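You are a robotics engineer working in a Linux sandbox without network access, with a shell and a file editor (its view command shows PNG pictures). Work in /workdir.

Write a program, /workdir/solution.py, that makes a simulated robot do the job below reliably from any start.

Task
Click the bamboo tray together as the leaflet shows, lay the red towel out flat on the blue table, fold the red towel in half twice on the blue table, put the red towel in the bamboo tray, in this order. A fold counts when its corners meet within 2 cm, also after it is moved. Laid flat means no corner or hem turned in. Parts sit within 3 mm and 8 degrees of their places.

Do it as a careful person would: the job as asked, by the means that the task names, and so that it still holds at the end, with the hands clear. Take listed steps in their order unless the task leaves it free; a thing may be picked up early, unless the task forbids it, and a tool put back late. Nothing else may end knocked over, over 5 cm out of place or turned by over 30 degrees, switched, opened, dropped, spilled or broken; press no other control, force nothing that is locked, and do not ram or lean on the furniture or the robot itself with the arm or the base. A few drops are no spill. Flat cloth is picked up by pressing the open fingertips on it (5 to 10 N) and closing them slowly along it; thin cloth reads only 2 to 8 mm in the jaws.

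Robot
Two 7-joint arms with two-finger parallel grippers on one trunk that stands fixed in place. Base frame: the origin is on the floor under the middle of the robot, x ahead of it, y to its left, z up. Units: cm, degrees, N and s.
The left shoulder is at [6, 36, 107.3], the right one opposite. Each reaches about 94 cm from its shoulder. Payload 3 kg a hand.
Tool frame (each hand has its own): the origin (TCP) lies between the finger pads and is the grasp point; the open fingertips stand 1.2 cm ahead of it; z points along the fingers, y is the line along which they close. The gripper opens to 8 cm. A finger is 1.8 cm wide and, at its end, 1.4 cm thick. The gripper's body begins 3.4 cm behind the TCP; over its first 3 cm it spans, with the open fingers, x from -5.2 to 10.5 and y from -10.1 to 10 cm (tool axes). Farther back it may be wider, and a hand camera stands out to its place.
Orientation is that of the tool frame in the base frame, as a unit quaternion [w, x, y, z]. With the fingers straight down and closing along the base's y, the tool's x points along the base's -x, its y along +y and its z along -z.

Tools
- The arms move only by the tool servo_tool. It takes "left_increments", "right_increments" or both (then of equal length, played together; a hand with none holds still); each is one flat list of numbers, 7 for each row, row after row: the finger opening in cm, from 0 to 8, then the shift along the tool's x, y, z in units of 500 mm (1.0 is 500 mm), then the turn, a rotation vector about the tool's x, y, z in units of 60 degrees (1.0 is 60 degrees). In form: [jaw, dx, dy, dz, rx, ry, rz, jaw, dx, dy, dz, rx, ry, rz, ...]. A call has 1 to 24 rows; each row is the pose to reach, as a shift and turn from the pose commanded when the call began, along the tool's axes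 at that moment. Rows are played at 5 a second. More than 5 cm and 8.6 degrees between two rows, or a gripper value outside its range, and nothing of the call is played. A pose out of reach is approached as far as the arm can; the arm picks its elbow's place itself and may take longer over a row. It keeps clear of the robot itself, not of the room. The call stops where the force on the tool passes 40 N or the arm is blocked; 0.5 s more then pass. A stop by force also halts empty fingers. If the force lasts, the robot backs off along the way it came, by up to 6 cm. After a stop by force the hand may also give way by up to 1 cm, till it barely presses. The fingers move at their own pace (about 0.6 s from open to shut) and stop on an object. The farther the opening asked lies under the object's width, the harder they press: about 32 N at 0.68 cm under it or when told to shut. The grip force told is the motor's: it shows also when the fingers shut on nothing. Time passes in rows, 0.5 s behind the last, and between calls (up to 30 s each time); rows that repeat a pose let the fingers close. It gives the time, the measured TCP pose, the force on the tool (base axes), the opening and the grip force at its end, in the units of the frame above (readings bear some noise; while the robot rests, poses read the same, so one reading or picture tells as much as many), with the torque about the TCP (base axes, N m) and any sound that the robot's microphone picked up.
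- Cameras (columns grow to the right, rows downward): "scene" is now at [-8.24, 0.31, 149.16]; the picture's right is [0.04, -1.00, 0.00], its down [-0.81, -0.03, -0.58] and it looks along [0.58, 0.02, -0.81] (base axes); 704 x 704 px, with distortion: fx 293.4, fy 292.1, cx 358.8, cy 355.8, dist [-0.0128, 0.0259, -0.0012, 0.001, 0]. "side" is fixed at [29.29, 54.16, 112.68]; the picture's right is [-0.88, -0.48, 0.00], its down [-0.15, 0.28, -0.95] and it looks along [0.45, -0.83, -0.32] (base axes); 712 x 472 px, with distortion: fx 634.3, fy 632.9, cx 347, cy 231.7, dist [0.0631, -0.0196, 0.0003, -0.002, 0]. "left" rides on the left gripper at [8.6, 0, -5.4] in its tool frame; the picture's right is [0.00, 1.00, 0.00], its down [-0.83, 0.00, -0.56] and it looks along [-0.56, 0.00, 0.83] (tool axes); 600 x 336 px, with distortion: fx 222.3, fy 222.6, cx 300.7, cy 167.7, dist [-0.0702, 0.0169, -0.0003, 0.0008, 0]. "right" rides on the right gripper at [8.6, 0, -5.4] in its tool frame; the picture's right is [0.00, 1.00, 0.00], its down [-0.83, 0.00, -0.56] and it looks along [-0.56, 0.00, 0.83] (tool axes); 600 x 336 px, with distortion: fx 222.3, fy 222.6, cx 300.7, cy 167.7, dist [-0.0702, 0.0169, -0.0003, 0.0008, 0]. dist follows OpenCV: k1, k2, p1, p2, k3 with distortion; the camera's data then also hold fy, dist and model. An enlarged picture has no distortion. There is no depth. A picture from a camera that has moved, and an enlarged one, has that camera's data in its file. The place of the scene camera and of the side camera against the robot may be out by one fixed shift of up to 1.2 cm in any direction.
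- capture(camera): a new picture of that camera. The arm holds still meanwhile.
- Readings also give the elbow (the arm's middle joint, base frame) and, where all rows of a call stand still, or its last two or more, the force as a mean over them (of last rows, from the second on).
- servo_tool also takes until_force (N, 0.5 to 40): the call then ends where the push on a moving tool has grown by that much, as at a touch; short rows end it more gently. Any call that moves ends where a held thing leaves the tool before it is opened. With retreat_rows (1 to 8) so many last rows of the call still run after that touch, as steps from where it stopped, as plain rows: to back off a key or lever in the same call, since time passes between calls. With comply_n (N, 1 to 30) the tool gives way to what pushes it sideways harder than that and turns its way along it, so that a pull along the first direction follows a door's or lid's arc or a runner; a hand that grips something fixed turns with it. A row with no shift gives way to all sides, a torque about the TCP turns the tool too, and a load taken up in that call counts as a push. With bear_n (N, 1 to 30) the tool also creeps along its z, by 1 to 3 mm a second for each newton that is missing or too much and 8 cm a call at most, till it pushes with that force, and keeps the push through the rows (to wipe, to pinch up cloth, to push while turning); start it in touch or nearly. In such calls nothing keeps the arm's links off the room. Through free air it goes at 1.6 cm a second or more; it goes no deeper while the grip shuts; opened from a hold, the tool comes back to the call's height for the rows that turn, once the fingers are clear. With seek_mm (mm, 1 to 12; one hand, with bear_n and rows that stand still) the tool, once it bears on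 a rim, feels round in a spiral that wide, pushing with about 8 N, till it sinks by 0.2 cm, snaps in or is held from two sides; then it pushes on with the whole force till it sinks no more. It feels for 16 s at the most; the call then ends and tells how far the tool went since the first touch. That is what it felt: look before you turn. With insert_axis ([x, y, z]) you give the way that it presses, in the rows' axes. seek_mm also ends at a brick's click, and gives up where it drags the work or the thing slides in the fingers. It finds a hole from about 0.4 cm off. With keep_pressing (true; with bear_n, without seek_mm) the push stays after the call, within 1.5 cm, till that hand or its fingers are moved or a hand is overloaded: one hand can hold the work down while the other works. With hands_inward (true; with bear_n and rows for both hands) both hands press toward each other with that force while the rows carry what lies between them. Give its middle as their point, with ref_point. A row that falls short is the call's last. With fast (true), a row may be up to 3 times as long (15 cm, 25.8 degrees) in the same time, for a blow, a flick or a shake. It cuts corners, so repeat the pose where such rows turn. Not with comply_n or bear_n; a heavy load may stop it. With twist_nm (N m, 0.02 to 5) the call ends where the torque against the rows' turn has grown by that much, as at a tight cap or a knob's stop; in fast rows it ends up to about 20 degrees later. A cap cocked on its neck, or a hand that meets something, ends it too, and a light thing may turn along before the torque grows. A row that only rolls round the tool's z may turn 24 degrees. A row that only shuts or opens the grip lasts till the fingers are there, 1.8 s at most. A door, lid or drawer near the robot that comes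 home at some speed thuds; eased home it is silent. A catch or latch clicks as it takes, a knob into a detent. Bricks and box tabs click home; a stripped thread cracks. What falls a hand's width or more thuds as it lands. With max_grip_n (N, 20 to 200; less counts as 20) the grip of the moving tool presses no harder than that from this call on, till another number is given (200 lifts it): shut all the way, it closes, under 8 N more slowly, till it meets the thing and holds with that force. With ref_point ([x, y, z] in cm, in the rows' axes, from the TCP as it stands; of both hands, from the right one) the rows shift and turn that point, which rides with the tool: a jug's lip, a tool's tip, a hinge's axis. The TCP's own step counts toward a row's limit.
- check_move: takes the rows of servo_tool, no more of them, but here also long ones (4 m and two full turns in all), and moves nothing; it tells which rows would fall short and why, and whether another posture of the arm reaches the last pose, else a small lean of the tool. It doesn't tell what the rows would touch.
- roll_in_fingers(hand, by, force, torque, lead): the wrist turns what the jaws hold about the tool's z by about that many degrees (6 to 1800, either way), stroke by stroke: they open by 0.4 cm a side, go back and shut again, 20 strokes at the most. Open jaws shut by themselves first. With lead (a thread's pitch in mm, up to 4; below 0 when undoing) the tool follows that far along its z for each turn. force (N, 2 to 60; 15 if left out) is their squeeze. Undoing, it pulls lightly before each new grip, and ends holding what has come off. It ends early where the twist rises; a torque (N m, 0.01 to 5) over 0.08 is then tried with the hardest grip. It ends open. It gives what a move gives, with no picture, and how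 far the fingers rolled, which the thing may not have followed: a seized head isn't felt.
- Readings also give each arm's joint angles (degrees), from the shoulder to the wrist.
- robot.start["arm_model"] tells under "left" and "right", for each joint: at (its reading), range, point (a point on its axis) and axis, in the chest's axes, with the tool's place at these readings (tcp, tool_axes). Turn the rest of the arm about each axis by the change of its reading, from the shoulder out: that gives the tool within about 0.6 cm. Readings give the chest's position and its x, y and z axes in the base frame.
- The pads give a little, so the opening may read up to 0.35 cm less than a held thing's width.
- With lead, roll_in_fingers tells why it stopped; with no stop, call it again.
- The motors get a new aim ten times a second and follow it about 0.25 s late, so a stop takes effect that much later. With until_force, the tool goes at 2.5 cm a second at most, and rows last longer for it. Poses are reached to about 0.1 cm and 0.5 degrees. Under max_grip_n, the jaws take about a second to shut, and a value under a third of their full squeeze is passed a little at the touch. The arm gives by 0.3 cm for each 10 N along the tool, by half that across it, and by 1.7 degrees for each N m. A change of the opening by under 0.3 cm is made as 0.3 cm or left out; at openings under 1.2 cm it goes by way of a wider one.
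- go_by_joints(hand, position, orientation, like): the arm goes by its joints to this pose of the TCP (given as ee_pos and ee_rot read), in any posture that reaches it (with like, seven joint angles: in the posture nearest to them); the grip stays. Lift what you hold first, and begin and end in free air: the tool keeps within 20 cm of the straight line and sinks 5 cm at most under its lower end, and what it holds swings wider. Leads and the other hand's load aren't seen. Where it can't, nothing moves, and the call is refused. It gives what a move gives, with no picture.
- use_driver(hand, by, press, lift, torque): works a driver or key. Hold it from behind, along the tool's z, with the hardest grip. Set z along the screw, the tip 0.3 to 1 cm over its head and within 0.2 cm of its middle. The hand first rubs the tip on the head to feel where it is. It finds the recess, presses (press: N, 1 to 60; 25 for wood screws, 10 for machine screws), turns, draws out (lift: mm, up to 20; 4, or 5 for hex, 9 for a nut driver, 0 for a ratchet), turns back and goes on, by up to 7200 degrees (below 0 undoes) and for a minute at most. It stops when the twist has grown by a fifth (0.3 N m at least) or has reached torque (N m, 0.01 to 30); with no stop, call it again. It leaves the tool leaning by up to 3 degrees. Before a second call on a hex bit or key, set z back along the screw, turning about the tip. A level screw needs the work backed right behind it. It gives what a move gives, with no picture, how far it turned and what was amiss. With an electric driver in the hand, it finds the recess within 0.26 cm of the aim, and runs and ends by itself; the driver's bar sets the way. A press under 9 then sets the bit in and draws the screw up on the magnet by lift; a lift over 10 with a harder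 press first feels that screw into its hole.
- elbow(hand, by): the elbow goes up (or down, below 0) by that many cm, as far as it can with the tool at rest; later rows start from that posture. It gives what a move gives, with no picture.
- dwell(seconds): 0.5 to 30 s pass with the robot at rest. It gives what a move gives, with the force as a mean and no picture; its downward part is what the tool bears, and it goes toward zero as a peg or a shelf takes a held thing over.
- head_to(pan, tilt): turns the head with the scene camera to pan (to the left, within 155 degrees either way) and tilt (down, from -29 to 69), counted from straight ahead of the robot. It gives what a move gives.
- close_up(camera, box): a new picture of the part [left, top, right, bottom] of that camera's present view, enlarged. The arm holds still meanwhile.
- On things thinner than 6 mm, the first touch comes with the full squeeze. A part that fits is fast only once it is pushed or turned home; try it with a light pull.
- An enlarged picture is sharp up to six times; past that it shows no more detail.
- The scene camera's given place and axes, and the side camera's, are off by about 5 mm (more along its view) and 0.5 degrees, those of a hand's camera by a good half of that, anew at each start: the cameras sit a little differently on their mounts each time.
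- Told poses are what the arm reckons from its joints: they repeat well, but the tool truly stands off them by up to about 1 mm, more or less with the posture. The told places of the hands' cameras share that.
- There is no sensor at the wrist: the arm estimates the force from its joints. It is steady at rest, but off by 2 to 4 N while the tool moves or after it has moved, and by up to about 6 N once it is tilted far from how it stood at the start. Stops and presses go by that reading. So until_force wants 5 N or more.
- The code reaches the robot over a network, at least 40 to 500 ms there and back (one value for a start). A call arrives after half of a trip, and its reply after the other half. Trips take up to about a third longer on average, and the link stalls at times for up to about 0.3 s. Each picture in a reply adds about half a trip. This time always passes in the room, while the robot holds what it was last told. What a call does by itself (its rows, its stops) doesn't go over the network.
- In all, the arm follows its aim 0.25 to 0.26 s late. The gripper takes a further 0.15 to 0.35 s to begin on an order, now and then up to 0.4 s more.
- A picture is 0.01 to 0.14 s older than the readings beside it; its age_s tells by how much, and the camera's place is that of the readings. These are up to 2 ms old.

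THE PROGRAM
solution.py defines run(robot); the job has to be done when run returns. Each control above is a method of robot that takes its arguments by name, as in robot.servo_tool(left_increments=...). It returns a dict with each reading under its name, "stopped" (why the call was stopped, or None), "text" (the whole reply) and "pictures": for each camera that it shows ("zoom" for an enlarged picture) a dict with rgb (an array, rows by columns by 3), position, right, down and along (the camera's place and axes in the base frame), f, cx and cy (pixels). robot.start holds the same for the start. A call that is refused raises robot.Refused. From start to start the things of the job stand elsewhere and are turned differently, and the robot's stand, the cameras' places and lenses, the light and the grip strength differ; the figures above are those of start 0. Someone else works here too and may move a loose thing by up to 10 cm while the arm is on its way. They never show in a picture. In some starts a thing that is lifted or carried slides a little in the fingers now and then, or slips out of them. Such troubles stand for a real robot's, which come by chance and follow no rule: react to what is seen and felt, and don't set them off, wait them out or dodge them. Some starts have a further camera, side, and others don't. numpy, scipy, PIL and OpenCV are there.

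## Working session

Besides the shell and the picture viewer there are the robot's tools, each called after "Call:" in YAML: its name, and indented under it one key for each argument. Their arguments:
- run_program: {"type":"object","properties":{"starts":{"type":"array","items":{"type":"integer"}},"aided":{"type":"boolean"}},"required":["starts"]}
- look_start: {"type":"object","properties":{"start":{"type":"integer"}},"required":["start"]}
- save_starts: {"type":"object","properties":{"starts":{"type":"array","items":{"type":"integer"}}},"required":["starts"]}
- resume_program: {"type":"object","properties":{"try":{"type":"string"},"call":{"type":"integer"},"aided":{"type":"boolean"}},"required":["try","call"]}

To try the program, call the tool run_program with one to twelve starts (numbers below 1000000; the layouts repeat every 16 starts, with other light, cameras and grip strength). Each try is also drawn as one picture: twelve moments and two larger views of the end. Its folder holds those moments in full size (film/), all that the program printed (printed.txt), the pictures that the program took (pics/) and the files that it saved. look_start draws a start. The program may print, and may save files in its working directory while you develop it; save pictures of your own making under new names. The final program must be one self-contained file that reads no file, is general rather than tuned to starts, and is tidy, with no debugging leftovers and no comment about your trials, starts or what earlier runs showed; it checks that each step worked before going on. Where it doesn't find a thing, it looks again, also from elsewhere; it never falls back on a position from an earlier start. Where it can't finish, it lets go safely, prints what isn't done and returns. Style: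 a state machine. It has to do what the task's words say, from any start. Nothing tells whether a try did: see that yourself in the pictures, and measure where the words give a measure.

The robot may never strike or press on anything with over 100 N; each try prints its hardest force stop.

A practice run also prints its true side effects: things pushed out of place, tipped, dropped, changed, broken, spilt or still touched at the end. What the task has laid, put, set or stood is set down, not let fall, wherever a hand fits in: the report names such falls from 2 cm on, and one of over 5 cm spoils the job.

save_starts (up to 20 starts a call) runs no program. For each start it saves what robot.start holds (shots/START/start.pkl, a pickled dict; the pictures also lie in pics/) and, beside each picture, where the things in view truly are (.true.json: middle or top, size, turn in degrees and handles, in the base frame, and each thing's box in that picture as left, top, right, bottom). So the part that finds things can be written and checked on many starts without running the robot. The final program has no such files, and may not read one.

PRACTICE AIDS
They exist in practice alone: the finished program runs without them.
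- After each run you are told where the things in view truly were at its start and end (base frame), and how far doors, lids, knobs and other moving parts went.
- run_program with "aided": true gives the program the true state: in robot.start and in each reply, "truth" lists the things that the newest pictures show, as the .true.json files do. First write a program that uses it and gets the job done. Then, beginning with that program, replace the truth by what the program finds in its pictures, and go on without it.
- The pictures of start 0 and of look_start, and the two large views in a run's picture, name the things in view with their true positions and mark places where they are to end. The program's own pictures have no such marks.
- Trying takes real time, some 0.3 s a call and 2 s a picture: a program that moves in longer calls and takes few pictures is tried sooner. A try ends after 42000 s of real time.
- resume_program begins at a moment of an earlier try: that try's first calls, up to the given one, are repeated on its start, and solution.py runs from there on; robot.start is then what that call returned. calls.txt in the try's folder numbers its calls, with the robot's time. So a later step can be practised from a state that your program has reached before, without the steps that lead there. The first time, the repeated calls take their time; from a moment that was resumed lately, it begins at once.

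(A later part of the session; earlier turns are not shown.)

```bash
cd /workdir; sed -n 1,330p src/i_towel.py
```

```text
# ---------------------------------------------------------------- the towel

LENGTH, WIDTH = 49.9, 35.4      # of the towel
LOW = TOP + 0.7                 # fingertips just above flat cloth
LAYER = 0.13                    # thickness of the cloth
GIVE = 0.03                     # how far an arm gives for each newton
PINCH = 4.5                     # opening of the fingers for a pinch
MARGIN = 2.6                    # a fold leaves the towel about this far from the table's edge
OVERHANGS = (1.9, 1.9, 2.35)    # so much cloth beyond the table's edge lets a finger get under it, by folds
BESIDE = 2.3                    # how far from the ends of that cloth the hands take it
TAKEN = 2.5                     # and how much of it they then hold
SAG = 7.2                       # length that is lost in the curve of cloth trailing from raised hands
HEM = 0.7                       # width of the white hem, which shows badly, and not at all beyond the table's edge
AHEAD = 2.5                     # where, along the table, the open towel is handled
STIFF = 37.5                    # no nearer to its shoulder may a hand press on cloth: there the arm is stiff and bounces
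TUGS = 7                        # how often wrinkles are pulled at before the towel is laid anew
OUTWARD, ALONG = (0, 180), (180, 180)       # headings of the hands in a hold
ANY_WAY = [(90, 90), ALONG, OUTWARD, (0, 0)]


class Hold(collections.namedtuple("Hold", "middle way span headings lean")):
    """Both hands on the towel: the middle between their fingertips, the bearing and the distance from the
    right hand to the left, their cameras' headings counted from that bearing, and how their wrists lean."""

    def point(self, hand):
        return self.middle + SIDE[hand] * self.span / 2 * toward(self.way)

    def pose(self, hand):
        k = HANDS.index(hand)
        return tips_at(self.point(hand), self.way + self.headings[k], np.broadcast_to(self.lean, (2, 3))[k])

    def poses(self):
        return {hand: self.pose(hand) for hand in HANDS}

    def strain(self):
        return sum(strain(hand, self.pose(hand)) for hand in HANDS)

    def crowding(self):
        """Zero while each wrist, seen from above, keeps well away from the other arm."""
        total = 0
        for hand, other in (HANDS, HANDS[::-1]):
            arm = outreach(other, self.pose(other))[:2]
            wrist = (outreach(hand, self.pose(hand)) + shoulder(hand) - shoulder(other))[:2]
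            total += max(0, 1 - np.linalg.norm(wrist - arm * np.clip(wrist @ arm / (arm @ arm), 0, 1)) / 30) ** 2
        return total

    def at(self, x=None, y=None, z=None, **changes):
        middle = [old if new is None else new for old, new in zip(self.middle, (x, y, z))]
        return self._replace(middle=np.array(middle), **changes)

    def __repr__(s): return "Hold(%s way %.0f span %.1f %s lean %s)" % (s.middle, s.way, s.span, s.headings, np.broadcast_to(s.lean, (2, 3))[:, :2].ravel().round())  #DEV
    def towards(self, other, count=4):
        """Holds that lead evenly to another one."""
        return [Hold(*(np.add(a, np.subtract(b, a) * k / count) for a, b in zip(self, other)))
                for k in range(1, count + 1)]


def easiest(hold):
    """A hold on the table whose hands lean about their closing lines, no more than the arms ask for."""
    sides = np.array([toward(hold.way + heading) for heading in hold.headings])
    return min((hold.at(z=LOW + np.abs(leans).max() / 65, lean=sides * np.c_[list(leans)])
                for leans in itertools.product((0, 10, -10, 20, -20), repeat=2)),
               key=lambda option: option.strain() + 2 * option.crowding() + np.linalg.norm(option.lean) / 100)


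def airborne(hold):
    """A hold in the air whose hands lean as the reach asks for; the nearer one ducks out from under the other arm."""
    leans = np.array([reaching(hand, hold.point(hand)) for hand in HANDS])
    behind = toward(hold.way)[0]
    near = int(behind > 0)
    aside = SIDE[HANDS[near]] * (21 + 42 * ramp(hold.middle[2] - TOP, 8, 25) * ramp(-SIDE[HANDS[near]] * hold.middle[1], 0, 35))
    leans[near] += abs(behind) * (leans[1 - near] * X + aside * Y - leans[near])
    return hold.at(lean=leans)


def laying(high, end, way, length):
    """Holds that bring a hanging towel over the place of its hem, and holds that lay it down along a way from there."""
    start = airborne(end.at(*(end.middle - (length + 4) * way)[:2], TOP + length + 1.5))
    return high.towards(start, 6), start.towards(end, 5)


class Laundry(Workplace):
    """The states that lay the towel flat, fold it and put it in the tray."""

    towel = None                # its outline at the last look
    folds = 0
    depths = None               # of the folded towel's sides, measured while all of it lay on the table
    white_side = 0              # where its white hem lay before the folds
    tugs = 0                    # how often it was smoothed since it was laid down
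    areas = ()                  # that it has covered since smoothing last made it larger
    trailed = False             # whether its front edge trailed when it was laid down
    draws = 0                   # how often that edge was drawn to the table's since
    spread_area = 0.0           # that it covered when it was last lifted by its corners
    in_vain = ()                # holds that were tried since the last one that worked
    tries = 0                   # how often its middle line was pinched
    laid_in = False             # whether it was let go in the tray

    @property
    def middle(self):
        """Where, along the table, both hands reach the towel best."""
        return 0.73 * self.front - 21

    def see_towel(self, height=TOP):
        self.arms.park(jaw=PINCH)
        view = self.eyes.scene((self.front - 8, self.front + 58), (self.middle - 48, self.middle + 58))
        self.towel = Outline(view, self, height)
        log("  towel", view.n, self.towel.area / LENGTH / WIDTH, self.towel.sides, self.towel.flaws, self.towel.dent)  #DEV
        log("   seen", self.towel.corners[:, :2].ravel(), "true", *true_towel(view))  #DEV
        return self.towel

    def holds_cloth(self, hand):
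        return self.arms.jaw[hand] == 0 and self.arms.width(hand) >= 0.1

    def as_held(self, hold):
        """A hold with the places that the fingertips have now."""
        left, right = (tips(self.arms.pose(hand)) for hand in HANDS)
        return hold.at(*(left + right) / 2, way=wrap(bearing(left - right), hold.way), span=np.linalg.norm(left - right))

    def lead(self, *holds, step=3.0, enough=all, **options):
        """Carry the towel through holds; cloth that gives in the fingers is no slip while enough hands hold it."""
        arms = self.arms
        for _ in range(3):
            with contextlib.suppress(Slip):
                arms.follow({hand: [hold.pose(hand) for hold in holds] for hand in HANDS}, step, **options)
                break
            log("  gave", [arms.width(h) for h in HANDS])  #DEV
            now = self.as_held(holds[0]).middle
            holds = holds[np.argmin([np.linalg.norm(hold.middle - now) for hold in holds]):]
            if not enough(map(self.holds_cloth, HANDS)):
                break
        if arms.jaw["left"] == 0 and not enough(map(self.holds_cloth, HANDS)):
            raise Trouble("the towel has slipped out of the fingers")
        if "until_force" not in options and any(np.any(apart(arms.pose(hand), holds[-1].pose(hand)) > [2.5, 8])
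                                                for hand in HANDS):
            raise Trouble("the hands do not get through with the towel")

    def bear_on(self, plan, force):
        """Set the fingertips down on the cloth and play rows (opening, pose) on it, with the arms sprung by a force."""
        arms, under = self.arms, LAYER * (2 ** self.folds - 1)
        plan = {hand: [(opening, raised(touching(pose, opening), under)) for opening, pose in rows]
                for hand, rows in plan.items()}
        arms.follow({hand: [raised(rows[0][1], height) for height in (0.6, 0.35, 0.15, 0)] for hand, rows in plan.items()},
                    step=1.5, until_force=25)
        heights = {hand: arms.pose(hand)[2, 3] - rows[0][1][2, 3] for hand, rows in plan.items()}
        log("    down", [(round(heights[h], 2), arms.force(h)[2]) for h in plan], arms.reading["stopped"] or "")  #DEV
        if max(heights.values()) > 1.3:
            raise Trouble("the fingers do not get down to the towel")
        sprung = not arms.reading["stopped"]        # then the rows count from the aim, which lies under the fingertips
        arms.play({hand: [(opening, raised(pose, heights[hand] * (1 + sprung) - GIVE * force)) for opening, pose in rows]
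                   for hand, rows in plan.items()})
        log("    bore", [(tips(arms.pose(h)), arms.force(h)[2], arms.width(h)) for h in plan])  #DEV

    def pinch(self, hold, thicknesses=(0.18, 0.18, 0.1)):
        """Press open fingertips on the cloth and shut them; a hand that gets too little tries again farther in."""
        arms, goals, centre = self.arms, hold.poses(), self.towel.cloth.mean(0)
        if np.linalg.norm(outreach("left", goals["left"])[:2]) > 50:
            arms.reach_out("left")
        arms.travel({hand: raised(goal, 7) for hand, goal in goals.items()}, jaw=PINCH)
        for least in thicknesses:
            arms.follow({hand: [raised(goal, 2.5)] for hand, goal in goals.items()}, step=2.5, jaw=PINCH)
            with contextlib.suppress(Slip):
                self.bear_on({hand: [(opening, goal) for opening in [PINCH] * 2 + [PINCH / 2] + [0] * 4]
                              for hand, goal in goals.items()}, 12)
            with contextlib.suppress(Slip):
                arms.rise(goals, 0.9, rest=3)
            log("  pinch", [(h, tips(arms.pose(h)), arms.width(h), np.round(arms.reading[h + "_joint angles"][:3]).astype(int).tolist()) for h in goals])  #DEV
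            goals = {hand: shift(*1.7 * toward(bearing(centre - tips(goal)))) @ goal
                     for hand, goal in goals.items() if not least <= arms.width(hand) < 2}
            if not goals:
                return self.as_held(hold)
            arms.grip(goals, PINCH)
        raise Trouble("the towel does not come up in the fingers")

    def unpinch(self):
        """Open the fingers on the cloth, so that they draw its ridge flat."""
        self.bear_on({hand: [(opening, self.arms.pose(hand)) for opening in (0, 1.6, 3.2, 4.8, 4.8, 4.8)] for hand in HANDS}, 6)
        self.arms.rise(HANDS, 12)

    def slide(self, paths):
        """Press the fingertips on the cloth and slide it along paths with them."""
        for hand, path in paths.items():
            out = min((beyond_shoulder(hand, tips(pose)) for pose in path), key=np.linalg.norm)
            paths[hand] = [shift(*max(0, STIFF - np.linalg.norm(out)) * unit(out)) @ pose for pose in path]
        self.arms.travel({hand: raised(path[0], 4) for hand, path in paths.items()}, jaw=1.3)
        self.bear_on({hand: [(1.3, pose) for pose in path[:1] * 2 + path + path[-1:]] for hand, path in paths.items()}, 8)
        self.arms.rise(paths, 8)

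    def tug(self, hold, goal):
        """Slide the cloth with both hands from one hold to another."""
        steps = int(np.clip(max(apart(hold.pose(hand), goal.pose(hand)) @ [0.7, 0.15] for hand in HANDS) + 3, 4, 19))
        self.slide({hand: [step.pose(hand) for step in [hold, *hold.towards(goal, steps)]] for hand in HANDS})

    def draw_towel_aside(self):
        """Draw the towel to the left by its left edge, to bare what lies under it."""
        cloth = self.see_towel().cloth
        strip = cloth[(np.abs(cloth[:, 0] - np.median(cloth[:, 0])) < 3) & on_table(self.table, cloth, 1)]
        x, y = strip[:, 0].mean(), strip[:, 1].max() - 3
        far = min(12, self.table[1, 3] + TABLE_SIZE[1] / 2 - 3 - y)
        if strip[:, 1].min() > self.table[1, 3] + 20 or far < 2:
            raise Trouble(f"the {self.kind} is not in sight")
        self.slide({"left": [tips_at((x, y + way, LOW), 180) for way in np.linspace(0, far, 12)]})
        self.bared += 1
        return self.find_parts

    def bring_tray(self, y):
        """Slide the tray near the table's front, lengthwise, unless it stands there; tells whether it did."""
        self.arms.park()
        self.follow_tray()
        goal = shift(max(self.front + 14.5, 50), y, TOP) @ turn(Z, wrap(90, bearing(self.tray[:3, 0]), 180))
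        there = np.all(apart(self.tray, goal) < [2, 4])
        log("  tray", spot(self.tray), bearing(self.tray[:3, 0]), "goal", spot(goal), there)  #DEV
        if not there:
            self.slide_tray(goal)
        return there

    def clear_table(self):
        """Move the tray to the right, out of the towel's way."""
        self.bring_tray(max(self.table[1, 3] - TABLE_SIZE[1] / 2 + 18, self.middle - 56))
        V.begin(self)  #DEV
        return self.judge_towel

    def worst_corner(self):
        return self.towel.flaws[self.bare(self.towel.corners, 1.5)].max(initial=0)

    def swing(self):
        """By how much the open towel has to turn to lie lengthwise along the table."""
        edges = np.roll(self.towel.corners, -1, 0) - self.towel.corners
        return wrap(90 - bearing(edges[self.towel.first] - edges[self.towel.first + 2]), 0, 180)

    def lies_open(self):
        """Whether all four corners show, with no more than wrinkles and ridges between them."""
        towel = self.towel
        sides = np.roll(towel.sides, towel.first) / ([LENGTH, WIDTH] * 2)
        return (np.all((sides > 0.79) & (sides < 1.08)) and self.worst_corner() < 10.5
                and towel.area > 0.84 * LENGTH * WIDTH and abs(self.swing()) < 50)

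    def slack(self):
        return max(slack for slack, _ in self.lines())

    def lies_folded(self):
        """Whether the outline is that of the folds made so far; layers that miss each other make it deeper."""
        towel, size = self.towel, np.array([LENGTH / 2, WIDTH / self.folds])
        if self.depths is None:
            self.depths = np.array([towel.square_corner(3 - k)[0] - towel.square_corner(k)[0] for k in (0, 1)])
        return (np.all(np.abs(towel.sides.reshape(2, 2).max(0) - size) < 3.3) and 0.8 < towel.area / size.prod() < 1.25
                and self.depths[0] < size[1] + 1.65 + 0.4 * self.folds)

    def hem_in_front(self):
        """The length of the towel's edge that its front side is, if that lies straight and with both corners; else 0."""
        towel, pleats = self.towel, 5 if self.draws else 9
        if abs(wrap(bearing(towel.corners[0] - towel.corners[1]) - 90)) > 40 or max(towel.flaws[:2]) > 12:
            return 0
        return sum(size for size in (WIDTH, LENGTH) if -pleats < towel.sides[0] - size < 2)

    def front_edge(self):
        """Both ends of the towel's front edge; once a folded one is over the table's edge, they are reckoned from the back."""
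        front, back = (np.array([self.towel.square_corner(k) for k in corners]) for corners in ((0, 1), (3, 2)))
        if not self.folds:
            return np.where(front[:, :1] < self.front + 0.5, front - HEM * X, self.towel.corners[:2])
        if front[:, 0].min() < self.front + 0.5:
            front[:, 0] = back[:, 0] - self.depths
        return front

    def judge_towel(self):
        """Go on from how the towel lies."""
        self.see_towel()
        if self.folds and not self.lies_folded():
            self.folds = 0
        if self.trailed and (self.draws > 6 or not self.hem_in_front() or self.lies_open() and self.slack() < 2.5):
            self.trailed = False
        if self.folds or self.trailed:
            log("  front edge", *self.front_edge(), "depth", self.depths, "front", self.front)  #DEV
            spare = self.front - OVERHANGS[self.folds] - self.front_edge()[:, 0]
            if spare.min() < -0.7 or spare.max() > (0.7 if self.folds else 0.9 + 0.25 * self.draws):
                return self.draw_to_edge
            return (self.lay_out, self.fold_again, self.stow)[self.folds]
        if not self.lies_open():
            return self.spread
        if not self.bare(self.towel.rim, 0.6).all() or self.effort(self.crease_hold()) > 2.5:
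            return self.drag
        if self.towel.area > max(self.areas, default=0) + 10:
            self.areas, self.in_vain = (), ()
        self.areas += (self.towel.area,)
        stuck, slack = len(self.areas) > 2 or self.tugs >= TUGS, self.slack()
        log("  slack", np.array([slack for slack, _ in self.lines()]), self.tugs, len(self.areas))  #DEV
        if slack < (1.4 if stuck else 0.9 if self.tugs else 0.7) and self.towel.dent < 1.8 and self.worst_corner() < 9:
            return self.fold
        return self.spread if stuck or slack > 5.5 else self.smooth

    def effort(self, hold):
        """Zero for a hold that the arms reach with ease and with room round the hands."""
        room = min(gap(hand_shape(PINCH), pose, self.obstacles()) for pose in hold.poses().values())
        cramped = max(0, 26 - hold.span) * abs(toward(hold.way)[0]) / 2 + 8 * max(0, 15.5 - hold.span)
        cramped += sum(max(0, STIFF + 7 - np.linalg.norm(beyond_shoulder(hand, hold.point(hand)))) ** 2 / 16 for hand in HANDS)
        return 4 * hold.strain() + 4 * max(0, 1.5 - room) + cramped + (abs(hold.way - 90) / 105) ** 6

    def holds_at(self, points, choices):
        """The ways to share two points of the cloth between the hands, each with its cost."""
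        def pressable(spots, margin):
            return self.bare(spots, margin) & np.all([np.linalg.norm(beyond_shoulder(hand, spots), axis=-1) > STIFF + margin + 1
                                                      for hand in HANDS], 0)

        usable = self.towel.cloth[pressable(self.towel.cloth, 3)]
        if not len(usable):
            raise Trouble("the towel does not lie on the table")
        near = [point if pressable(point, 1.5) else usable[np.linalg.norm(usable - point, axis=1).argmin()]
                for point in points]
        for (left, right), headings in itertools.product((near, near[::-1]), choices):
            hold = easiest(Hold((left + right) / 2, wrap(bearing(left - right), 90), np.linalg.norm(left - right),
                                headings, 0 * X))
            turned = sum(abs(wrap(hold.way + heading - 180)) for heading in headings) / 360
            failed = sum(all(apart(hold.pose(hand), old.pose(hand))[0] < 5 for hand in HANDS) for old in self.in_vain)
            yield self.effort(hold) + turned + np.linalg.norm(np.subtract(near, points)) / 2 + 15 * failed, hold

    def cheapest(self, options):
        """Of options (cost, holds in turn, ...), the cheapest whose holds the arms can reach; None if none is."""
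        for option in sorted(options, key=lambda item: item[0])[:8]:
            cost, holds = option[:2]
            paths = {hand: self.arms.route(hand, raised(holds[0].pose(hand), 7), TOP + 16) + [hold.pose(hand) for hold in holds]
                     for hand in HANDS}
            log("   option", cost, holds[0])  #DEV
            if self.arms.can_follow(paths):
                self.in_vain += (holds[0],)
                return option

    def corner_points(self, side, along, across):
        """Points just inside both corners of a side."""
        a, b = self.towel.corners[[side, (side + 1) % 4]]
```

```bash
cd /workdir; sed -n 330,650p src/i_towel.py
```

```text
        a, b = self.towel.corners[[side, (side + 1) % 4]]
        edge = unit(b - a)
        return [a + along * edge + across * np.cross(Z, edge), b - along * edge + across * np.cross(Z, edge)]

    def lines(self):
        """Lines along and across the open towel: how much is lost in wrinkles, and two points near the ends."""
        towel = self.towel
        for k, size in enumerate((LENGTH, WIDTH)):
            a, b, c, d = np.roll(towel.corners, -towel.first - k, 0)
            for share in (2.5 / (LENGTH + WIDTH - size), 0.5, 1 - 2.5 / (LENGTH + WIDTH - size)):
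                start, way = a + (d - a) * share, unit(b + (c - b) * share - a - (d - a) * share)
                along = (towel.cloth - start)[np.abs((towel.cloth - start) @ np.cross(Z, way)) < 0.6] @ way
                yield size - np.ptp(along), [start + (along.min() + 1.5) * way, start + (along.max() - 1.5) * way]

    def smooth(self):
        """Pull the wrinkles out of the line that has most of them."""
        most = self.slack()
        option = self.cheapest([(cost - 2 * slack, [hold, hold.at(span=hold.span + slack + 0.8)])
                                for slack, points in self.lines() if slack > max(0.4, most / 2)
                                for cost, hold in self.holds_at(points, [OUTWARD, ALONG, (0, 0)]) if cost < 10])
        self.tugs += 1 if option else TUGS
        if option:
            self.tug(*option[1])
        return self.judge_towel

    def drag(self):
        """Draw the open towel, by a side that leads, toward where it is folded."""
        towel, options = self.towel, []
        middle, edges = towel.corners.mean(0), np.roll(towel.corners, -1, 0) - towel.corners
        wanted = [self.front + 20.5, np.clip(middle[1], self.middle - 1, self.middle + 9), TOP] - middle
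        swing = self.swing()
        for side, edge in enumerate(map(unit, edges)):
            ahead = max(0, wanted @ np.cross(edge, Z))
            way = ahead * np.cross(edge, Z) + np.clip(wanted @ edge, -ahead - 2, ahead + 2) * edge
            for cost, hold in self.holds_at(self.corner_points(side, 2.5, 2.2), ANY_WAY):
                goal = hold.at(*carry(shift(*(middle + way)) @ turn(Z, swing), hold.middle - middle), way=hold.way + swing)
                goal = easiest(goal.at(span=hold.span + 0.5))
                options.append((cost + self.effort(goal) + np.linalg.norm(wanted - way) - ahead / 5, [hold, goal]))
        option = self.cheapest(options)
        if option is None:
            return self.spread
        self.tug(*option[1])
        self.in_vain = ()
        return self.judge_towel

    def aloft(self, hold, x=52):
        """A hold in front of the robot that is high enough for the towel to hang free."""
        return airborne(hold.at(x, AHEAD, TOP + 50, way=90))

    def corner_hold(self, along, across):
        """The best hold for lifting the towel: by a short side with clean corners, and so that it gets turned over."""
        towel, options = self.towel, []
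        for side in range(4):
            merit = 5 * (side % 2 != towel.first) - np.minimum(towel.flaws[[side, (side + 1) % 4]], 15).sum() / 4
            for cost, hold in self.holds_at(self.corner_points(side, along, across), [OUTWARD]):
                turns_over = (hold.middle - towel.cloth.mean(0)) @ toward(hold.way + 90) > 0
                lifted = hold.at(z=TOP + 12)
                options.append((cost - merit - 8 * turns_over + 6 * (hold.way > 150),
                                [hold, lifted, *lifted.towards(self.aloft(hold))]))
        option = self.cheapest(options)
        if option is None:
            raise Trouble("no two corners of the towel are within reach")
        return option[1][0]

    def stretch(self, high, span):
        """Draw the hands apart in one go, up to a span, till the edge between them is taut."""
        if span < high.span + 0.3:
            return high
        self.lead(high.at(span=span), step=max(0.2, (span - high.span) / 44), until_force=5)
        log("  stretched", self.as_held(high).span, self.arms.width("left"), self.arms.width("right"), self.arms.reading["stopped"] or "")  #DEV
        return high.at(span=self.as_held(high).span - 0.3)

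    def hanging_length(self, high):
        """How far the towel hangs down from a hold in front of the scene camera."""
        view = self.eyes.scene((45, 120), (-45, 50))
        across, down = np.arange(-high.span / 2 - 5, high.span / 2 + 5, 0.5), np.arange(0, 50, 0.5)
        points = high.middle + grid([0], across, -down).reshape(len(across), len(down), 3)
        log("  hangs", view.n, *true_towel(view))  #DEV
        return down[(sample(view.colour("towel"), view.project(points)) > 0.5).sum(0) >= 6].max(initial=25)

    def spread(self):
        """Lift the towel by two corners and drag it up over the table's edge, so that a free hem comes to lie in front."""
        arms, heaped = self.arms, self.towel.area < 0.4 * LENGTH * WIDTH
        if abs(self.towel.area - self.spread_area) > 100:
            self.spread_area, self.in_vain = self.towel.area, ()
        if heaped:
            arms.travel({"left": looking_at(self.towel.cloth.mean(0), 38, 180, 22)})
            self.towel = Outline(self.eyes.hand("left"), self, TOP + 0.8)
            log("  from above", self.towel.corners[:, :2].ravel(), self.towel.flaws)  #DEV
            arms.park()
        hold = self.corner_hold(1.5, 1.8) if heaped else self.corner_hold(3.0, 4.5)
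        log("  hold", hold)  #DEV
        hold = self.pinch(hold).at(z=TOP + 12)
        V.peek(self)  #DEV
        self.lead(hold, *hold.towards(self.aloft(hold)))
        high = self.stretch(self.aloft(hold), (WIDTH if hold.span < WIDTH else LENGTH) - 7)
        length = self.hanging_length(high)
        log("  length", length)  #DEV
        start = high.at(max(self.front - 5, 29), z=TOP + max(length - 12, 26))
        end = airborne(start.at(self.front + min(length + 2, 33), z=TOP + max(1.4 * length - 41, 3)))
        self.lead(airborne(high.at(start.middle[0])), airborne(start), rest=5)
        self.lead(*map(airborne, start.towards(end)), end.at(z=TOP + 3), step=2.5, enough=any)
        arms.grip(HANDS, PINCH)
        arms.rise(HANDS, 12)
        self.trailed, self.draws, self.tugs, self.areas = True, 0, 0, ()
        return self.judge_towel

    def lay_out(self):
        """Take the towel by the hem that overhangs the table, let it hang out, and lay it down at full length."""
        arms, edge, hold = self.arms, self.hem_in_front(), self.scoop()
        self.trailed, self.in_vain = False, ()
        self.lead(hold.at(58, z=TOP + 20, lean=-15 * X), self.aloft(hold, 65))
        log("  aloft", *[np.round(self.arms.reading[h + "_joint angles"]).astype(int).tolist() for h in HANDS])  #DEV
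        high = self.stretch(self.aloft(hold, 65), edge - 2 * BESIDE - 0.3)
        V.peek(self)  #DEV
        across = high.at(self.front + 19.3, z=TOP + 1.2, way=0)
        manners = [(across.at(y=y, lean=np.outer([-28, -20], X)), -Y) for y in (-8, -6)]
        manners += [(airborne(across.at(y=y)), Y) for y in (33, 29)]
        manners += [(easiest(high.at(self.front + 4.5, self.middle + 2)), -X)]
        for end, way in manners if edge == WIDTH else manners[-1:]:
            there, down = laying(high, end, way, LENGTH + WIDTH - edge - TAKEN)
            beyond = end.at(*(end.middle + 5.3 * way))
            if arms.can_follow({hand: [hold.pose(hand) for hold in [*there, *down, beyond]] for hand in HANDS}):
                break
        log("  lay", end, way)  #DEV
        self.lead(*there, rest=5)
        log("  there", *[(self.arms.reading[h + "_elbow"], np.round(self.arms.reading[h + "_joint angles"]).astype(int).tolist()) for h in HANDS])  #DEV
        self.lead(*down, step=2.5, enough=any)
        V.peek(self, "left")  #DEV
        arms.grip(HANDS, 1.1 + 1.4 * max(map(arms.width, HANDS)))
        self.lead(beyond, step=1.5)
        arms.rise(HANDS, 12, jaw=PINCH)
        return self.judge_towel

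    def crease_hold(self):
        """The hold at both ends of the flat towel's short middle line."""
        towel, first = self.towel, self.towel.first
        ends = [(towel.corners[k] + towel.corners[(k + 1) % 4]) / 2 for k in (first, first + 2)]
        right, left = sorted(ends, key=lambda end: end @ toward(20))
        middle, way = (left + right) / 2, unit(left - right)
        along = (towel.cloth - middle)[np.abs((towel.cloth - middle) @ np.cross(Z, way)) < 1] @ way
        middle += (along.min() + along.max()) / 2 * way + (LOW + 0.25 - TOP) * Z
        return Hold(middle - 0.1 * np.cross(Z, way), bearing(way), np.ptp(along) - 5, ALONG, -19 * way)

    def fold(self):
        """Lift the towel by its short middle line till both halves hang, and lay them down sideways."""
        hold = self.crease_hold()
        bow = (hold.middle - self.towel.corners.mean(0)) @ toward(hold.way)
        log("  crease", hold, "bow", bow, "white", self.towel.white_side)  #DEV
        self.tries, self.white_side = self.tries + 1, self.towel.white_side
        hold = self.pinch(hold.at(span=hold.span - 0.9 * (self.tries % 2 == 0)), [0.12])
        V.peek(self)  #DEV
        if max(map(self.arms.width, HANDS)) > 0.38 and self.tries < 5:
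            self.unpinch()
            self.tugs, self.areas = 0, ()
            return self.judge_towel
        hold = hold.at(z=TOP + 26.5, span=hold.span + 0.3)
        high = hold.at(self.front + MARGIN + WIDTH / 2 + max(bow, 0) / 2, self.middle + 22, way=0, lean=-16 * X - 14 * Y)
        touch = high.at(y=self.middle + 8, z=TOP + 18.5, lean=-18 * X - 5 * Y)
        low = high.at(y=self.middle - 10.5, z=LOW + 0.25, lean=-21 * X + 7 * Y)
        self.lead(hold)
        self.lead(*hold.towards(high))
        self.lead(high.at(y=self.middle + 16, z=TOP + 22.5), touch, *touch.towards(low), low.at(y=self.middle - 12.5))
        V.peek(self, "left")  #DEV
        self.arms.grip(HANDS, 3.0)
        self.folds, self.depths = 1, None
        self.lead(low.at(y=self.middle - 16, z=LOW + 1.75), low.at(y=self.middle - 16, z=TOP + 14), step=2)
        return self.judge_towel

    def draw_to_edge(self):
        """Slide the towel till its front edge stands out over the table's; cloth that hangs down is pulled up first."""
        left, right = self.front_edge()
        way, middle, length = bearing(left - right), (left + right) / 2, np.linalg.norm(left - right)
        inset, x, y, pleats = OVERHANGS[self.folds] + 2.7, self.front - OVERHANGS[self.folds], None, 0
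        if not self.folds:
            self.draws += 1
            y, pleats = np.clip(middle[1], AHEAD - 3, AHEAD), np.clip(self.hem_in_front() - 1 - length, 0, 6)
            spare = max(0, x - left[0], x - right[0])
            inset, x = (14, self.front + 4) if spare > 1.1 else (inset + spare, x)
        elif middle[0] < x:
            inset = self.depths.mean() - inset
        hold = easiest(Hold(middle + inset * toward(way - 90), way, min(length, WIDTH + 3) - 5, OUTWARD, 0 * X))
        self.tug(hold, hold.at(x + inset, y, way=90, span=hold.span + pleats))
        return self.judge_towel

    def scoop(self):
        """Get a finger of each hand under the cloth that overhangs the table, and shut the other down on it."""
        arms, (left, right), wide = self.arms, self.front_edge(), 6.5
        room = ramp(self.front, 30.5, 35)       # close to the robot's body the hands stand steeper and dip less
        lean = 37 + 8 * room

        def under(x, z, opening=wide):
            lower = np.array([self.front + x, (left + right)[1] / 2, TOP + z])
            return Hold(lower + turn(Y, -lean)[:3, 0] * opening / 2, 90, (left - right)[1] - 2 * BESIDE, OUTWARD, -lean * X)

        ready = under(-4, 10).at(span=LENGTH / 2 - 2 * BESIDE)
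        arms.travel(ready.at(z=ready.middle[2] + 4, lean=0 * X).poses(), jaw=wide)
        arms.follow({hand: [pose] for hand, pose in ready.poses().items()})
        for hand, like in zip(HANDS, ([25, 0, 12, 160, -120, 30, 63], [8, 20, 40, 140, -103, 45, 46])):
            arms.repose(hand, ready.pose(hand), like)
        self.lead(under(-4, 2), under(-4, -1.2 - 2.3 * room), under(-2.5, -2.3 - 1.2 * room), under(-0.6, -2.8 - 0.7 * room),
                  under(-0.45, 0.1), under(0.1, 0.6), step=1.5)
        openings = [*np.arange(wide - 0.8, 1.25, -0.8), 0, 0, 0]
        arms.play({hand: [(now, under(0.1, 0.6, before).pose(hand)) for before, now in zip([wide] + openings, openings)]
                   for hand in HANDS})
        log("  clamped", [(arms.width(h), arms.force(h)) for h in HANDS], tips(arms.pose("left")))  #DEV
        V.peek(self, "left")  #DEV
        if arms.width("left") < (0.1, 0.18, 0.4)[self.folds] or arms.width("right") < 0.1 + 0.075 * self.folds:
            arms.grip(HANDS, 2.0)
            self.lead(under(-3, 3.5, 2.0), step=1.5)
            self.withdraw(under(-3, 3.5, 2.0))
            raise Trouble("not all layers of the towel are in the fingers")
        hold = under(0, 5, 0)
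        self.lead(hold)
        return hold

    def withdraw(self, hold):
        """Raise the open hands from the table's edge and set them upright."""
        self.lead(hold.at(z=TOP + 10), hold.at(self.front + 10, z=TOP + 18, lean=0 * X), step=4)

    def see_tail(self, hold):
        """The left and the right corner of the cloth that trails on the table in front of a hold."""
        view = self.eyes.scene((self.front - 8, self.front + 30), (hold.middle[1] - 22, hold.middle[1] + 22))
        outline = Outline(view, self)
        log("  out", view.n, TAKEN, tips(self.arms.pose("left")), "tail", outline.square_corner(0), outline.square_corner(1), *true_towel(view))  #DEV
        return np.array([outline.square_corner(0), outline.square_corner(1)])

    def fold_again(self):
        """Lift the towel by its front edge, lay it down with the back edge in front, and fold the one onto the other."""
        x, free, hold = self.front, WIDTH - TAKEN + 0.4, self.scoop()
        up = hold.at(x - 4.5, z=TOP + free + 2.5, lean=0 * X)
        self.lead(up.at(x + 3, lean=-10 * X))
        self.lead(up, step=1.5, rest=3)
        out = hold.at(x + MARGIN + free - SAG, z=TOP + 14, lean=-10 * X)
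        self.lead(up.at(z=TOP + free - 5), up.at(x + 6, z=TOP + free - 8), out, step=2.5)
        for _ in range(3):
            tail = self.see_tail(out)
            short = x + MARGIN - tail[:, 0].min()
            if short < 1.6:
                break
            out = out.at(out.middle[0] + short)
            self.lead(out, step=1.5)
        edge = tail[0] - tail[1]
        if abs(bearing(edge) - 90) > 12 or abs(short) > 4 or abs(np.linalg.norm(edge) - LENGTH / 2) > 3:
            raise Trouble("the towel does not trail straight from the hands")

        def over(along, z, lean):
            way = bearing(tail[0] - tail[1])
            point = tail[0] - (hold.span / 2 + BESIDE - 0.45) * toward(way) + along * toward(way - 90) + z * Z
            return hold.at(*point, way=way, lean=-lean * toward(way - 90))

        self.lead(over(WIDTH / 2, 14.5, 18), step=2.5)
        settled, end = self.see_tail(out), TAKEN - 0.1 + HEM * self.white_side
        tail = np.where(np.linalg.norm(settled - tail, axis=1, keepdims=True) < 1.6, settled, tail)
        self.lead(over(end + 3, 4.8, 38), over(end, 1.9, 38), step=2.5)
        V.peek(self, "left")  #DEV
        self.arms.grip(HANDS, 1.3)
        self.folds, self.depths = 2, None
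        self.lead(over(end - 4, 4.5, 38), step=1.5)
        self.withdraw(over(end - 4, 4.5, 38))
        return self.judge_towel

    def stow(self):
        """Bring the tray up, take the folded towel by its open edges and lay it in."""
        if not self.bring_tray(np.mean(self.front_edge(), 0)[1] - 32.5):
            return self.judge_towel
        hold, (x, y, _) = self.scoop(), spot(self.tray)
        splay = 7 * ramp(-y, 27, 32)        # far to the right, the wrists have to make room for each other
        high = hold.at(self.front + 4, z=TOP + 25, lean=-15 * X + np.outer([splay, -splay], Y))
        way = wrap(bearing(self.tray[:3, 0]), 90, 180)

        def over(along, z):
            return high.at(*(np.array([x, y, TOP + z]) + along * toward(way - 90)), way=way)

        self.lead(high, over(10, 25), rest=4)
        self.lead(over(10, 17.5), over(-5.3, 3.3), step=2)
        V.peek(self, "left")  #DEV
        self.arms.grip(HANDS, 1.6)
        self.laid_in = True
        self.lead(over(-7.1, 3.6), over(-7.1, 14).at(lean=high.lean + 15 * X), step=1.5)
        return self.check_stowed

    def check_stowed(self):
        """See that the towel lies folded within the tray's walls."""
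        towel = self.see_towel(TOP + RIM)
        within = in_tray(self.tray, towel.cloth, -2).mean()
        log("  within", within)  #DEV
        V.finish(self)  #DEV
        if within > 0.95 and 0.75 < towel.area / (LENGTH * WIDTH / 4) < 1.45:
            return None
        self.laid_in = within > 0.1
        return self.give_up if self.laid_in else self.clear_table

    def put_towel_down(self):
        """Take an empty hand away, lower cloth that is still held onto the table, and let go of it."""
        arms = self.arms
        holding = [hand for hand in HANDS if self.holds_cloth(hand)]
        for hand in HANDS:
            if arms.reading[hand + "_elbow"][0] < -14:
                arms.repose(hand, raised(arms.pose(hand), 5), EASY_POSTURE)
        arms.follow({hand: [raised(arms.pose(hand), 0 if hand in holding else 8)] for hand in HANDS}, step=2)
        if not holding:
            return
        self.trailed = False
        arms.park([hand for hand in HANDS if hand not in holding])
        now, y = np.mean([tips(arms.pose(hand)) for hand in holding], 0), self.middle + 5 + 8 * sum(map(SIDE.get, holding))

        def upright(*points):
            """Paths that bring the middle of the hands' hold through points."""
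            return {hand: [motion(np.r_[(tips(pose) - now) * [1, 1, 0] + point, -slant(pose)]) @ shift(*-tips(pose)) @ pose
                           for point in points] for hand in holding for pose in [arms.pose(hand)]}

        high = now[2] > TOP + 16
        down = upright([self.front + 18, y, TOP + 2] if high else [*now[:2], TOP + 2])
        if high:
            arms.follow(upright([*now[:2], max(now[2], TOP + 26)], [self.front + 24, y, TOP + 42], [self.front + 18, y, TOP + 14]), step=3)
        arms.follow(down, step=1.5, until_force=12)
        arms.grip(holding, PINCH)
        arms.rise(holding, 12)
```

```bash
cd /workdir; python3 dev/build.py x2.py
```

```text
(no output)
```

Call:
run_program:
  starts: [388,389,394,397]
  aided: true

```text
start 388: the program ran to its end; ended at 110 s after 55 calls; force stops 0; side effects: tt rail1 is still touched; picture: runs/049_start388/film.png
truly, at the start (base frame, cm): bamboo tray middle [60.2, -40.1, 75.7], turned 30.0 degrees; back board middle [67.3, -5.2, 76.6], turned -83.0 degrees; name block middle [72.2, -3.0, 76.1], turned -103.0 degrees; black side rail middle [46.3, -0.1, 74.8], turned -93.0 degrees; black side rail middle [57.2, -9.5, 74.8], turned 180.0 degrees; red towel middle [59.0, 20.1, 75.9], its own corners [[49.6, 30.2, 76.2], [51.1, 10.4, 74.1], [70.0, 12.7, 74.5], [70.1, 26.8, 74.1]], 23% lying open; blue table top [71.5, 0.0, 74.0], turned -90.0 degrees; bamboo tray top [60.2, -40.1, 74.6], turned 30.0 degrees; leaflet middle [92.3, 0.7, 87.3], turned -95.0 degrees
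truly, at the end (base frame, cm): bamboo tray middle [60.2, -40.1, 75.7], turned 30.0 degrees; back board middle [70.3, -4.8, 75.3], turned -83.0 degrees; name block middle [74.7, -3.3, 74.6], turned -96.0 degrees; black side rail middle [46.3, -0.1, 74.8], turned -93.0 degrees; black side rail middle [56.9, -9.6, 83.7], turned 158.0 degrees; red towel middle [59.0, 20.1, 75.9], its own corners [[49.6, 30.2, 76.2], [51.1, 10.4, 74.1], [70.0, 12.7, 74.5], [70.1, 26.8, 74.1]], 23% lying open; blue table top [71.5, 0.0, 74.0], turned -90.0 degrees; bamboo tray top [60.2, -40.1, 74.6], turned 30.0 degrees; leaflet middle [92.3, 0.7, 87.3], turned -95.0 degrees

start 389: the program ran to its end; ended at 132 s after 56 calls; force stops 0; side effects: tt rail1 is still touched; picture: runs/049_start389/film.png
truly, at the start (base frame, cm): bamboo tray middle [57.3, -37.8, 75.7], turned 75.0 degrees; back board middle [73.8, -6.5, 76.6], turned -96.0 degrees; name block middle [67.5, -9.2, 76.1], turned -56.0 degrees; black side rail middle [49.1, -0.9, 74.8], turned -136.0 degrees; black side rail middle [54.3, -14.7, 74.8], turned 115.0 degrees; red towel middle [57.6, 24.1, 74.1], its own corners [[47.7, -5.0, 75.8], [81.3, 4.8, 75.2], [67.5, 52.6, 74.1], [33.5, 42.5, 73.8]], 100% lying open; blue table top [71.5, 0.0, 74.0], turned -90.0 degrees; bamboo tray top [57.3, -37.8, 74.6], turned 75.0 degrees; leaflet middle [91.1, 0.7, 87.3], turned -85.0 degrees
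truly, at the end (base frame, cm): bamboo tray middle [57.3, -37.8, 75.7], turned 75.0 degrees; back board middle [73.8, -6.5, 76.6], turned -96.0 degrees; name block middle [67.5, -9.1, 76.1], turned -56.0 degrees; black side rail middle [49.1, -0.9, 74.8], turned -136.0 degrees; black side rail middle [55.1, -16.4, 83.8], turned 92.0 degrees; red towel middle [57.6, 24.1, 74.1], its own corners [[47.7, -5.0, 75.8], [81.3, 4.8, 75.2], [67.5, 52.6, 74.1], [33.5, 42.5, 73.8]], 100% lying open; blue table top [71.5, 0.0, 74.0], turned -90.0 degrees; bamboo tray top [57.3, -37.8, 74.6], turned 75.0 degrees; leaflet middle [91.1, 0.7, 87.3], turned -85.0 degrees

start 394: the program ran to its end; ended at 126 s after 55 calls; force stops 0; side effects: tt rail1 is still touched; picture: runs/049_start394/film.png
truly, at the start (base frame, cm): bamboo tray middle [61.8, -47.8, 75.7], turned 172.0 degrees; back board middle [72.8, -8.7, 76.6], turned -81.0 degrees; name block middle [80.6, -15.3, 76.1], turned 27.0 degrees; black side rail middle [53.4, -20.7, 74.8], turned -115.0 degrees; black side rail middle [58.3, -5.4, 74.8], turned 95.0 degrees; red towel middle [64.0, 10.1, 75.9], its own corners [[54.6, 20.2, 76.2], [56.1, 0.4, 74.1], [75.0, 2.7, 74.5], [75.1, 16.8, 74.1]], 23% lying open; bamboo tray top [61.8, -47.8, 74.6], turned 172.0 degrees
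truly, at the end (base frame, cm): bamboo tray middle [61.8, -47.8, 75.7], turned 172.0 degrees; back board middle [72.8, -8.7, 76.6], turned -81.0 degrees; name block middle [80.6, -15.3, 76.1], turned 27.0 degrees; black side rail middle [53.4, -20.7, 74.8], turned -115.0 degrees; black side rail middle [59.0, -8.1, 83.8], turned 125.0 degrees; red towel middle [64.0, 10.1, 75.9], its own corners [[54.6, 20.2, 76.2], [56.1, 0.4, 74.1], [75.0, 2.7, 74.5], [75.1, 16.8, 74.1]], 23% lying open; bamboo tray top [61.8, -47.8, 74.6], turned 172.0 degrees; leaflet middle [96.5, -12.2, 87.3], turned -92.0 degrees

start 397: the program ran to its end; ended at 152 s after 71 calls; force stops 0; side effects: tt rail1 is still touched; picture: runs/049_start397/film.png
truly, at the start (base frame, cm): bamboo tray middle [68.3, -33.5, 75.7], turned -17.0 degrees; back board middle [77.5, -0.6, 76.6], turned -86.0 degrees; name block middle [74.1, 3.6, 76.1], turned 92.0 degrees; black side rail middle [56.3, 10.6, 74.8], turned -84.0 degrees; black side rail middle [56.9, -6.3, 74.8], turned -111.0 degrees; red towel middle [64.0, 25.1, 75.9], its own corners [[54.6, 35.2, 76.2], [56.1, 15.4, 74.1], [75.0, 17.8, 74.5], [75.1, 31.8, 74.1]], 23% lying open; blue table top [76.5, 5.0, 74.0], turned -90.0 degrees; bamboo tray top [68.3, -33.5, 74.6], turned -17.0 degrees
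truly, at the end (base frame, cm): bamboo tray middle [68.3, -33.5, 75.7], turned -17.0 degrees; back board middle [77.5, -0.6, 76.6], turned -86.0 degrees; name block middle [74.1, 3.6, 76.1], turned 92.0 degrees; black side rail middle [56.3, 10.6, 74.8], turned -84.0 degrees; black side rail middle [56.9, -8.8, 83.8], turned -123.0 degrees; red towel middle [64.0, 25.1, 75.9], its own corners [[54.6, 35.2, 76.2], [56.1, 15.4, 74.1], [75.0, 17.8, 74.5], [75.1, 31.8, 74.1]], 23% lying open; blue table top [76.5, 5.0, 74.0], turned -90.0 degrees; bamboo tray top [68.3, -33.5, 74.6], turned -17.0 degrees; leaflet middle [90.5, 8.6, 87.3], turned -91.0 degrees
```

```bash
cd /workdir; for s in 388 389 394 397; do echo "# $s"; grep -E "^ *[0-9.]* *(==|TROUBLE|flip|reached|  foot|  close|  near|  seen|Trace)|==|TROUBLE|foot|reached|close|near" runs/049_start$s/log.txt | cut -c1-170 | head -24; done
```

```text
# 388
  26.2   seen 8 rail 1.46 [59.03 -9.57 75.  ] True err [ 0.06  0.07 -0.09] yaw -0.2 tilt 94/94.0
  26.2   seen 8 rail 1.40 [46.44  1.66 75.  ] True err [ 0.05  0.07 -0.02] yaw 0.1 tilt 94/94.0
  42.0   near 9 (np.float64(1.32), array([59.09, -9.6 , 75.  ]), np.True_, 'err [ 0.08  0.06 -0.15] yaw -0.7 tilt 94/94.0')
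  42.0 flip cost -1.28
  58.4 == find_parts
  62.4   seen 11 rail 1.40 [46.44  1.66 75.  ] True 
  62.4   seen 11 rail 1.36 [58.25 -9.67 77.5 ] True 
  62.4 == pick
  75.1   close 12 1.23 [ 0.01 -0.1  -0.26] 
  75.1 == topple
  83.1   foot 1.60
  87.2 == find_again
  95.6   near 14 (np.float64(1.43), array([60.25, -9.73, 75.  ]), np.True_, 'err [ 0.16  0.07 -0.1 ] yaw -0.1 tilt 94/94.0')
  95.6 == pick
 103.0   close 15 1.10 [-0.02 -0.   -0.02] err [ 0.15  0.07 -0.12] yaw 0.2 tilt 94/94.0
 110.2 reached stand_up
# 389
  30.2   seen 8 rail 1.17 [ 55.16 -16.27  75.  ] True err [-0.13  0.07 -0.05] yaw -0.5 tilt 94/94.0
  30.2   seen 8 rail 0.81 [ 57.33 -21.97  74.  ] False err [-4.83  6.22  0.95] yaw -40.2 tilt 94/0.0
  48.1   near 9 (np.float64(1.09), array([ 55.23, -16.36,  75.  ]), np.True_, 'err [-0.16  0.06 -0.16] yaw -0.7 tilt 94/94.0') (np.float64(0.47), array([ 64.12, -26.29,  
  48.1 flip cost -0.78
  67.3 == find_parts
  71.5   seen 11 rail 1.22 [ 54.85 -15.07  77.5 ] True err [ 0.19 -0.06 -0.05] yaw -0.3 tilt 180/180.0
  71.5   seen 11 rail 0.84 [ 57.27 -21.95  74.  ] False err [-4.24  5.84  0.05] yaw -39.2 tilt 180/0.0
  71.5 == pick
  88.6   close 12 1.12 [-0.13 -0.03 -0.  ] err [ 0.06 -0.08 -0.05] yaw -0.3 tilt 180/180.0
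  88.6 == topple
  97.4   foot 1.60
 102.2 == find_again
 111.8   near 14 (np.float64(0.98), array([ 53.88, -13.15,  75.  ]), np.True_, 'err [ 0.12  0.06 -0.2 ] yaw 0.2 tilt 94/94.0') (np.float64(0.44), array([ 62.54, -25.81,  
 111.8 == pick
 123.6   close 15 1.31 [-0.14  0.    0.  ] err [-0.02  0.06 -0.17] yaw 0.2 tilt 94/94.0
 131.8 reached stand_up
# 394
  29.8   seen 8 rail 1.28 [58.31 -7.18 75.  ] True err [ 0.15  0.07 -0.03] yaw 0.3 tilt 94/94.0
  29.8   seen 8 rail 1.24 [ 53.96 -18.98  75.  ] True err [-0.23  0.07 -0.06] yaw -0.2 tilt 94/94.0
  48.4   near 9 (np.float64(1.23), array([58.7 , -7.05, 75.  ]), np.True_, 'err [-0.24  0.08  0.06] yaw 0.6 tilt 94/94.0')
  48.4 flip cost -3.65
  66.8 == find_parts
  69.7   seen 11 rail 1.32 [58.34 -6.05 77.5 ] True 
  69.7   seen 11 rail 1.24 [ 53.96 -18.98  75.  ] True 
  69.7 == pick
  85.8   close 12 1.13 [ 0.33 -0.06 -0.11] 
  85.8 == topple
  95.2   foot 1.60
 100.0 == find_again
 109.4   near 14 (np.float64(1.34), array([58.67, -4.49, 75.  ]), np.True_, 'err [ 0.    0.06 -0.28] yaw 0.7 tilt 94/94.0')
 109.4 == pick
 117.0   close 15 1.28 [0.12 0.01 0.01] err [ 0.12  0.07 -0.13] yaw 0.6 tilt 94/94.0
 125.5 reached stand_up
# 397
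  27.4   seen 8 rail 1.24 [57.57 -4.59 75.  ] True err [ 0.    0.07 -0.09] yaw -0.3 tilt 94/94.0
  27.4   seen 8 rail 1.16 [56.08 12.42 75.  ] True err [-0.02  0.07 -0.09] yaw 0.2 tilt 94/94.0
  44.8   near 9 (np.float64(1.25), array([57.68, -4.69, 75.  ]), np.True_, 'err [ 0.14  0.07 -0.04] yaw -0.5 tilt 94/94.0')
  44.8 flip cost 1.09
  63.4 == find_parts
  72.8   seen 11 rail 1.25 [57.35 -5.62 77.5 ] True err [-0.05 -0.   -0.05] yaw -0.0 tilt 180/180.0
  72.8   seen 11 rail 1.17 [56.08 12.42 75.  ] True err [-0.02  0.07 -0.09] yaw 0.2 tilt 94/94.0
  72.8 == pick
  88.2   close 12 1.22 [-0.13 -0.02  0.68] err [-0.19 -0.02 -0.05] yaw -0.7 tilt 180/180.0
  88.2 == topple
  96.5   foot 1.61
 100.8 == find_again
 109.5   near 14 (np.float64(1.36), array([57.12, -7.42, 77.5 ]), np.True_, 'err [-0.25 -0.04 -0.05] yaw 0.2 tilt 180/180.0')
 109.5 == pick
 115.3   close 15 1.24 [0.15 0.04 0.5 ] err [-0.1   0.   -0.05] yaw -0.3 tilt 180/180.0
 115.3 == topple
 123.7   foot 1.50
 128.0 == find_again
 137.9   near 17 (np.float64(1.31), array([58.2 , -5.56, 75.  ]), np.True_, 'err [ 0.12  0.07 -0.04] yaw -0.2 tilt 94/94.0')
 137.9 == pick
 143.9   close 18 1.27 [-0.04  0.    0.01] err [ 0.08  0.07 -0.03] yaw -0.3 tilt 94/94.0
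 151.9 reached stand_up
```

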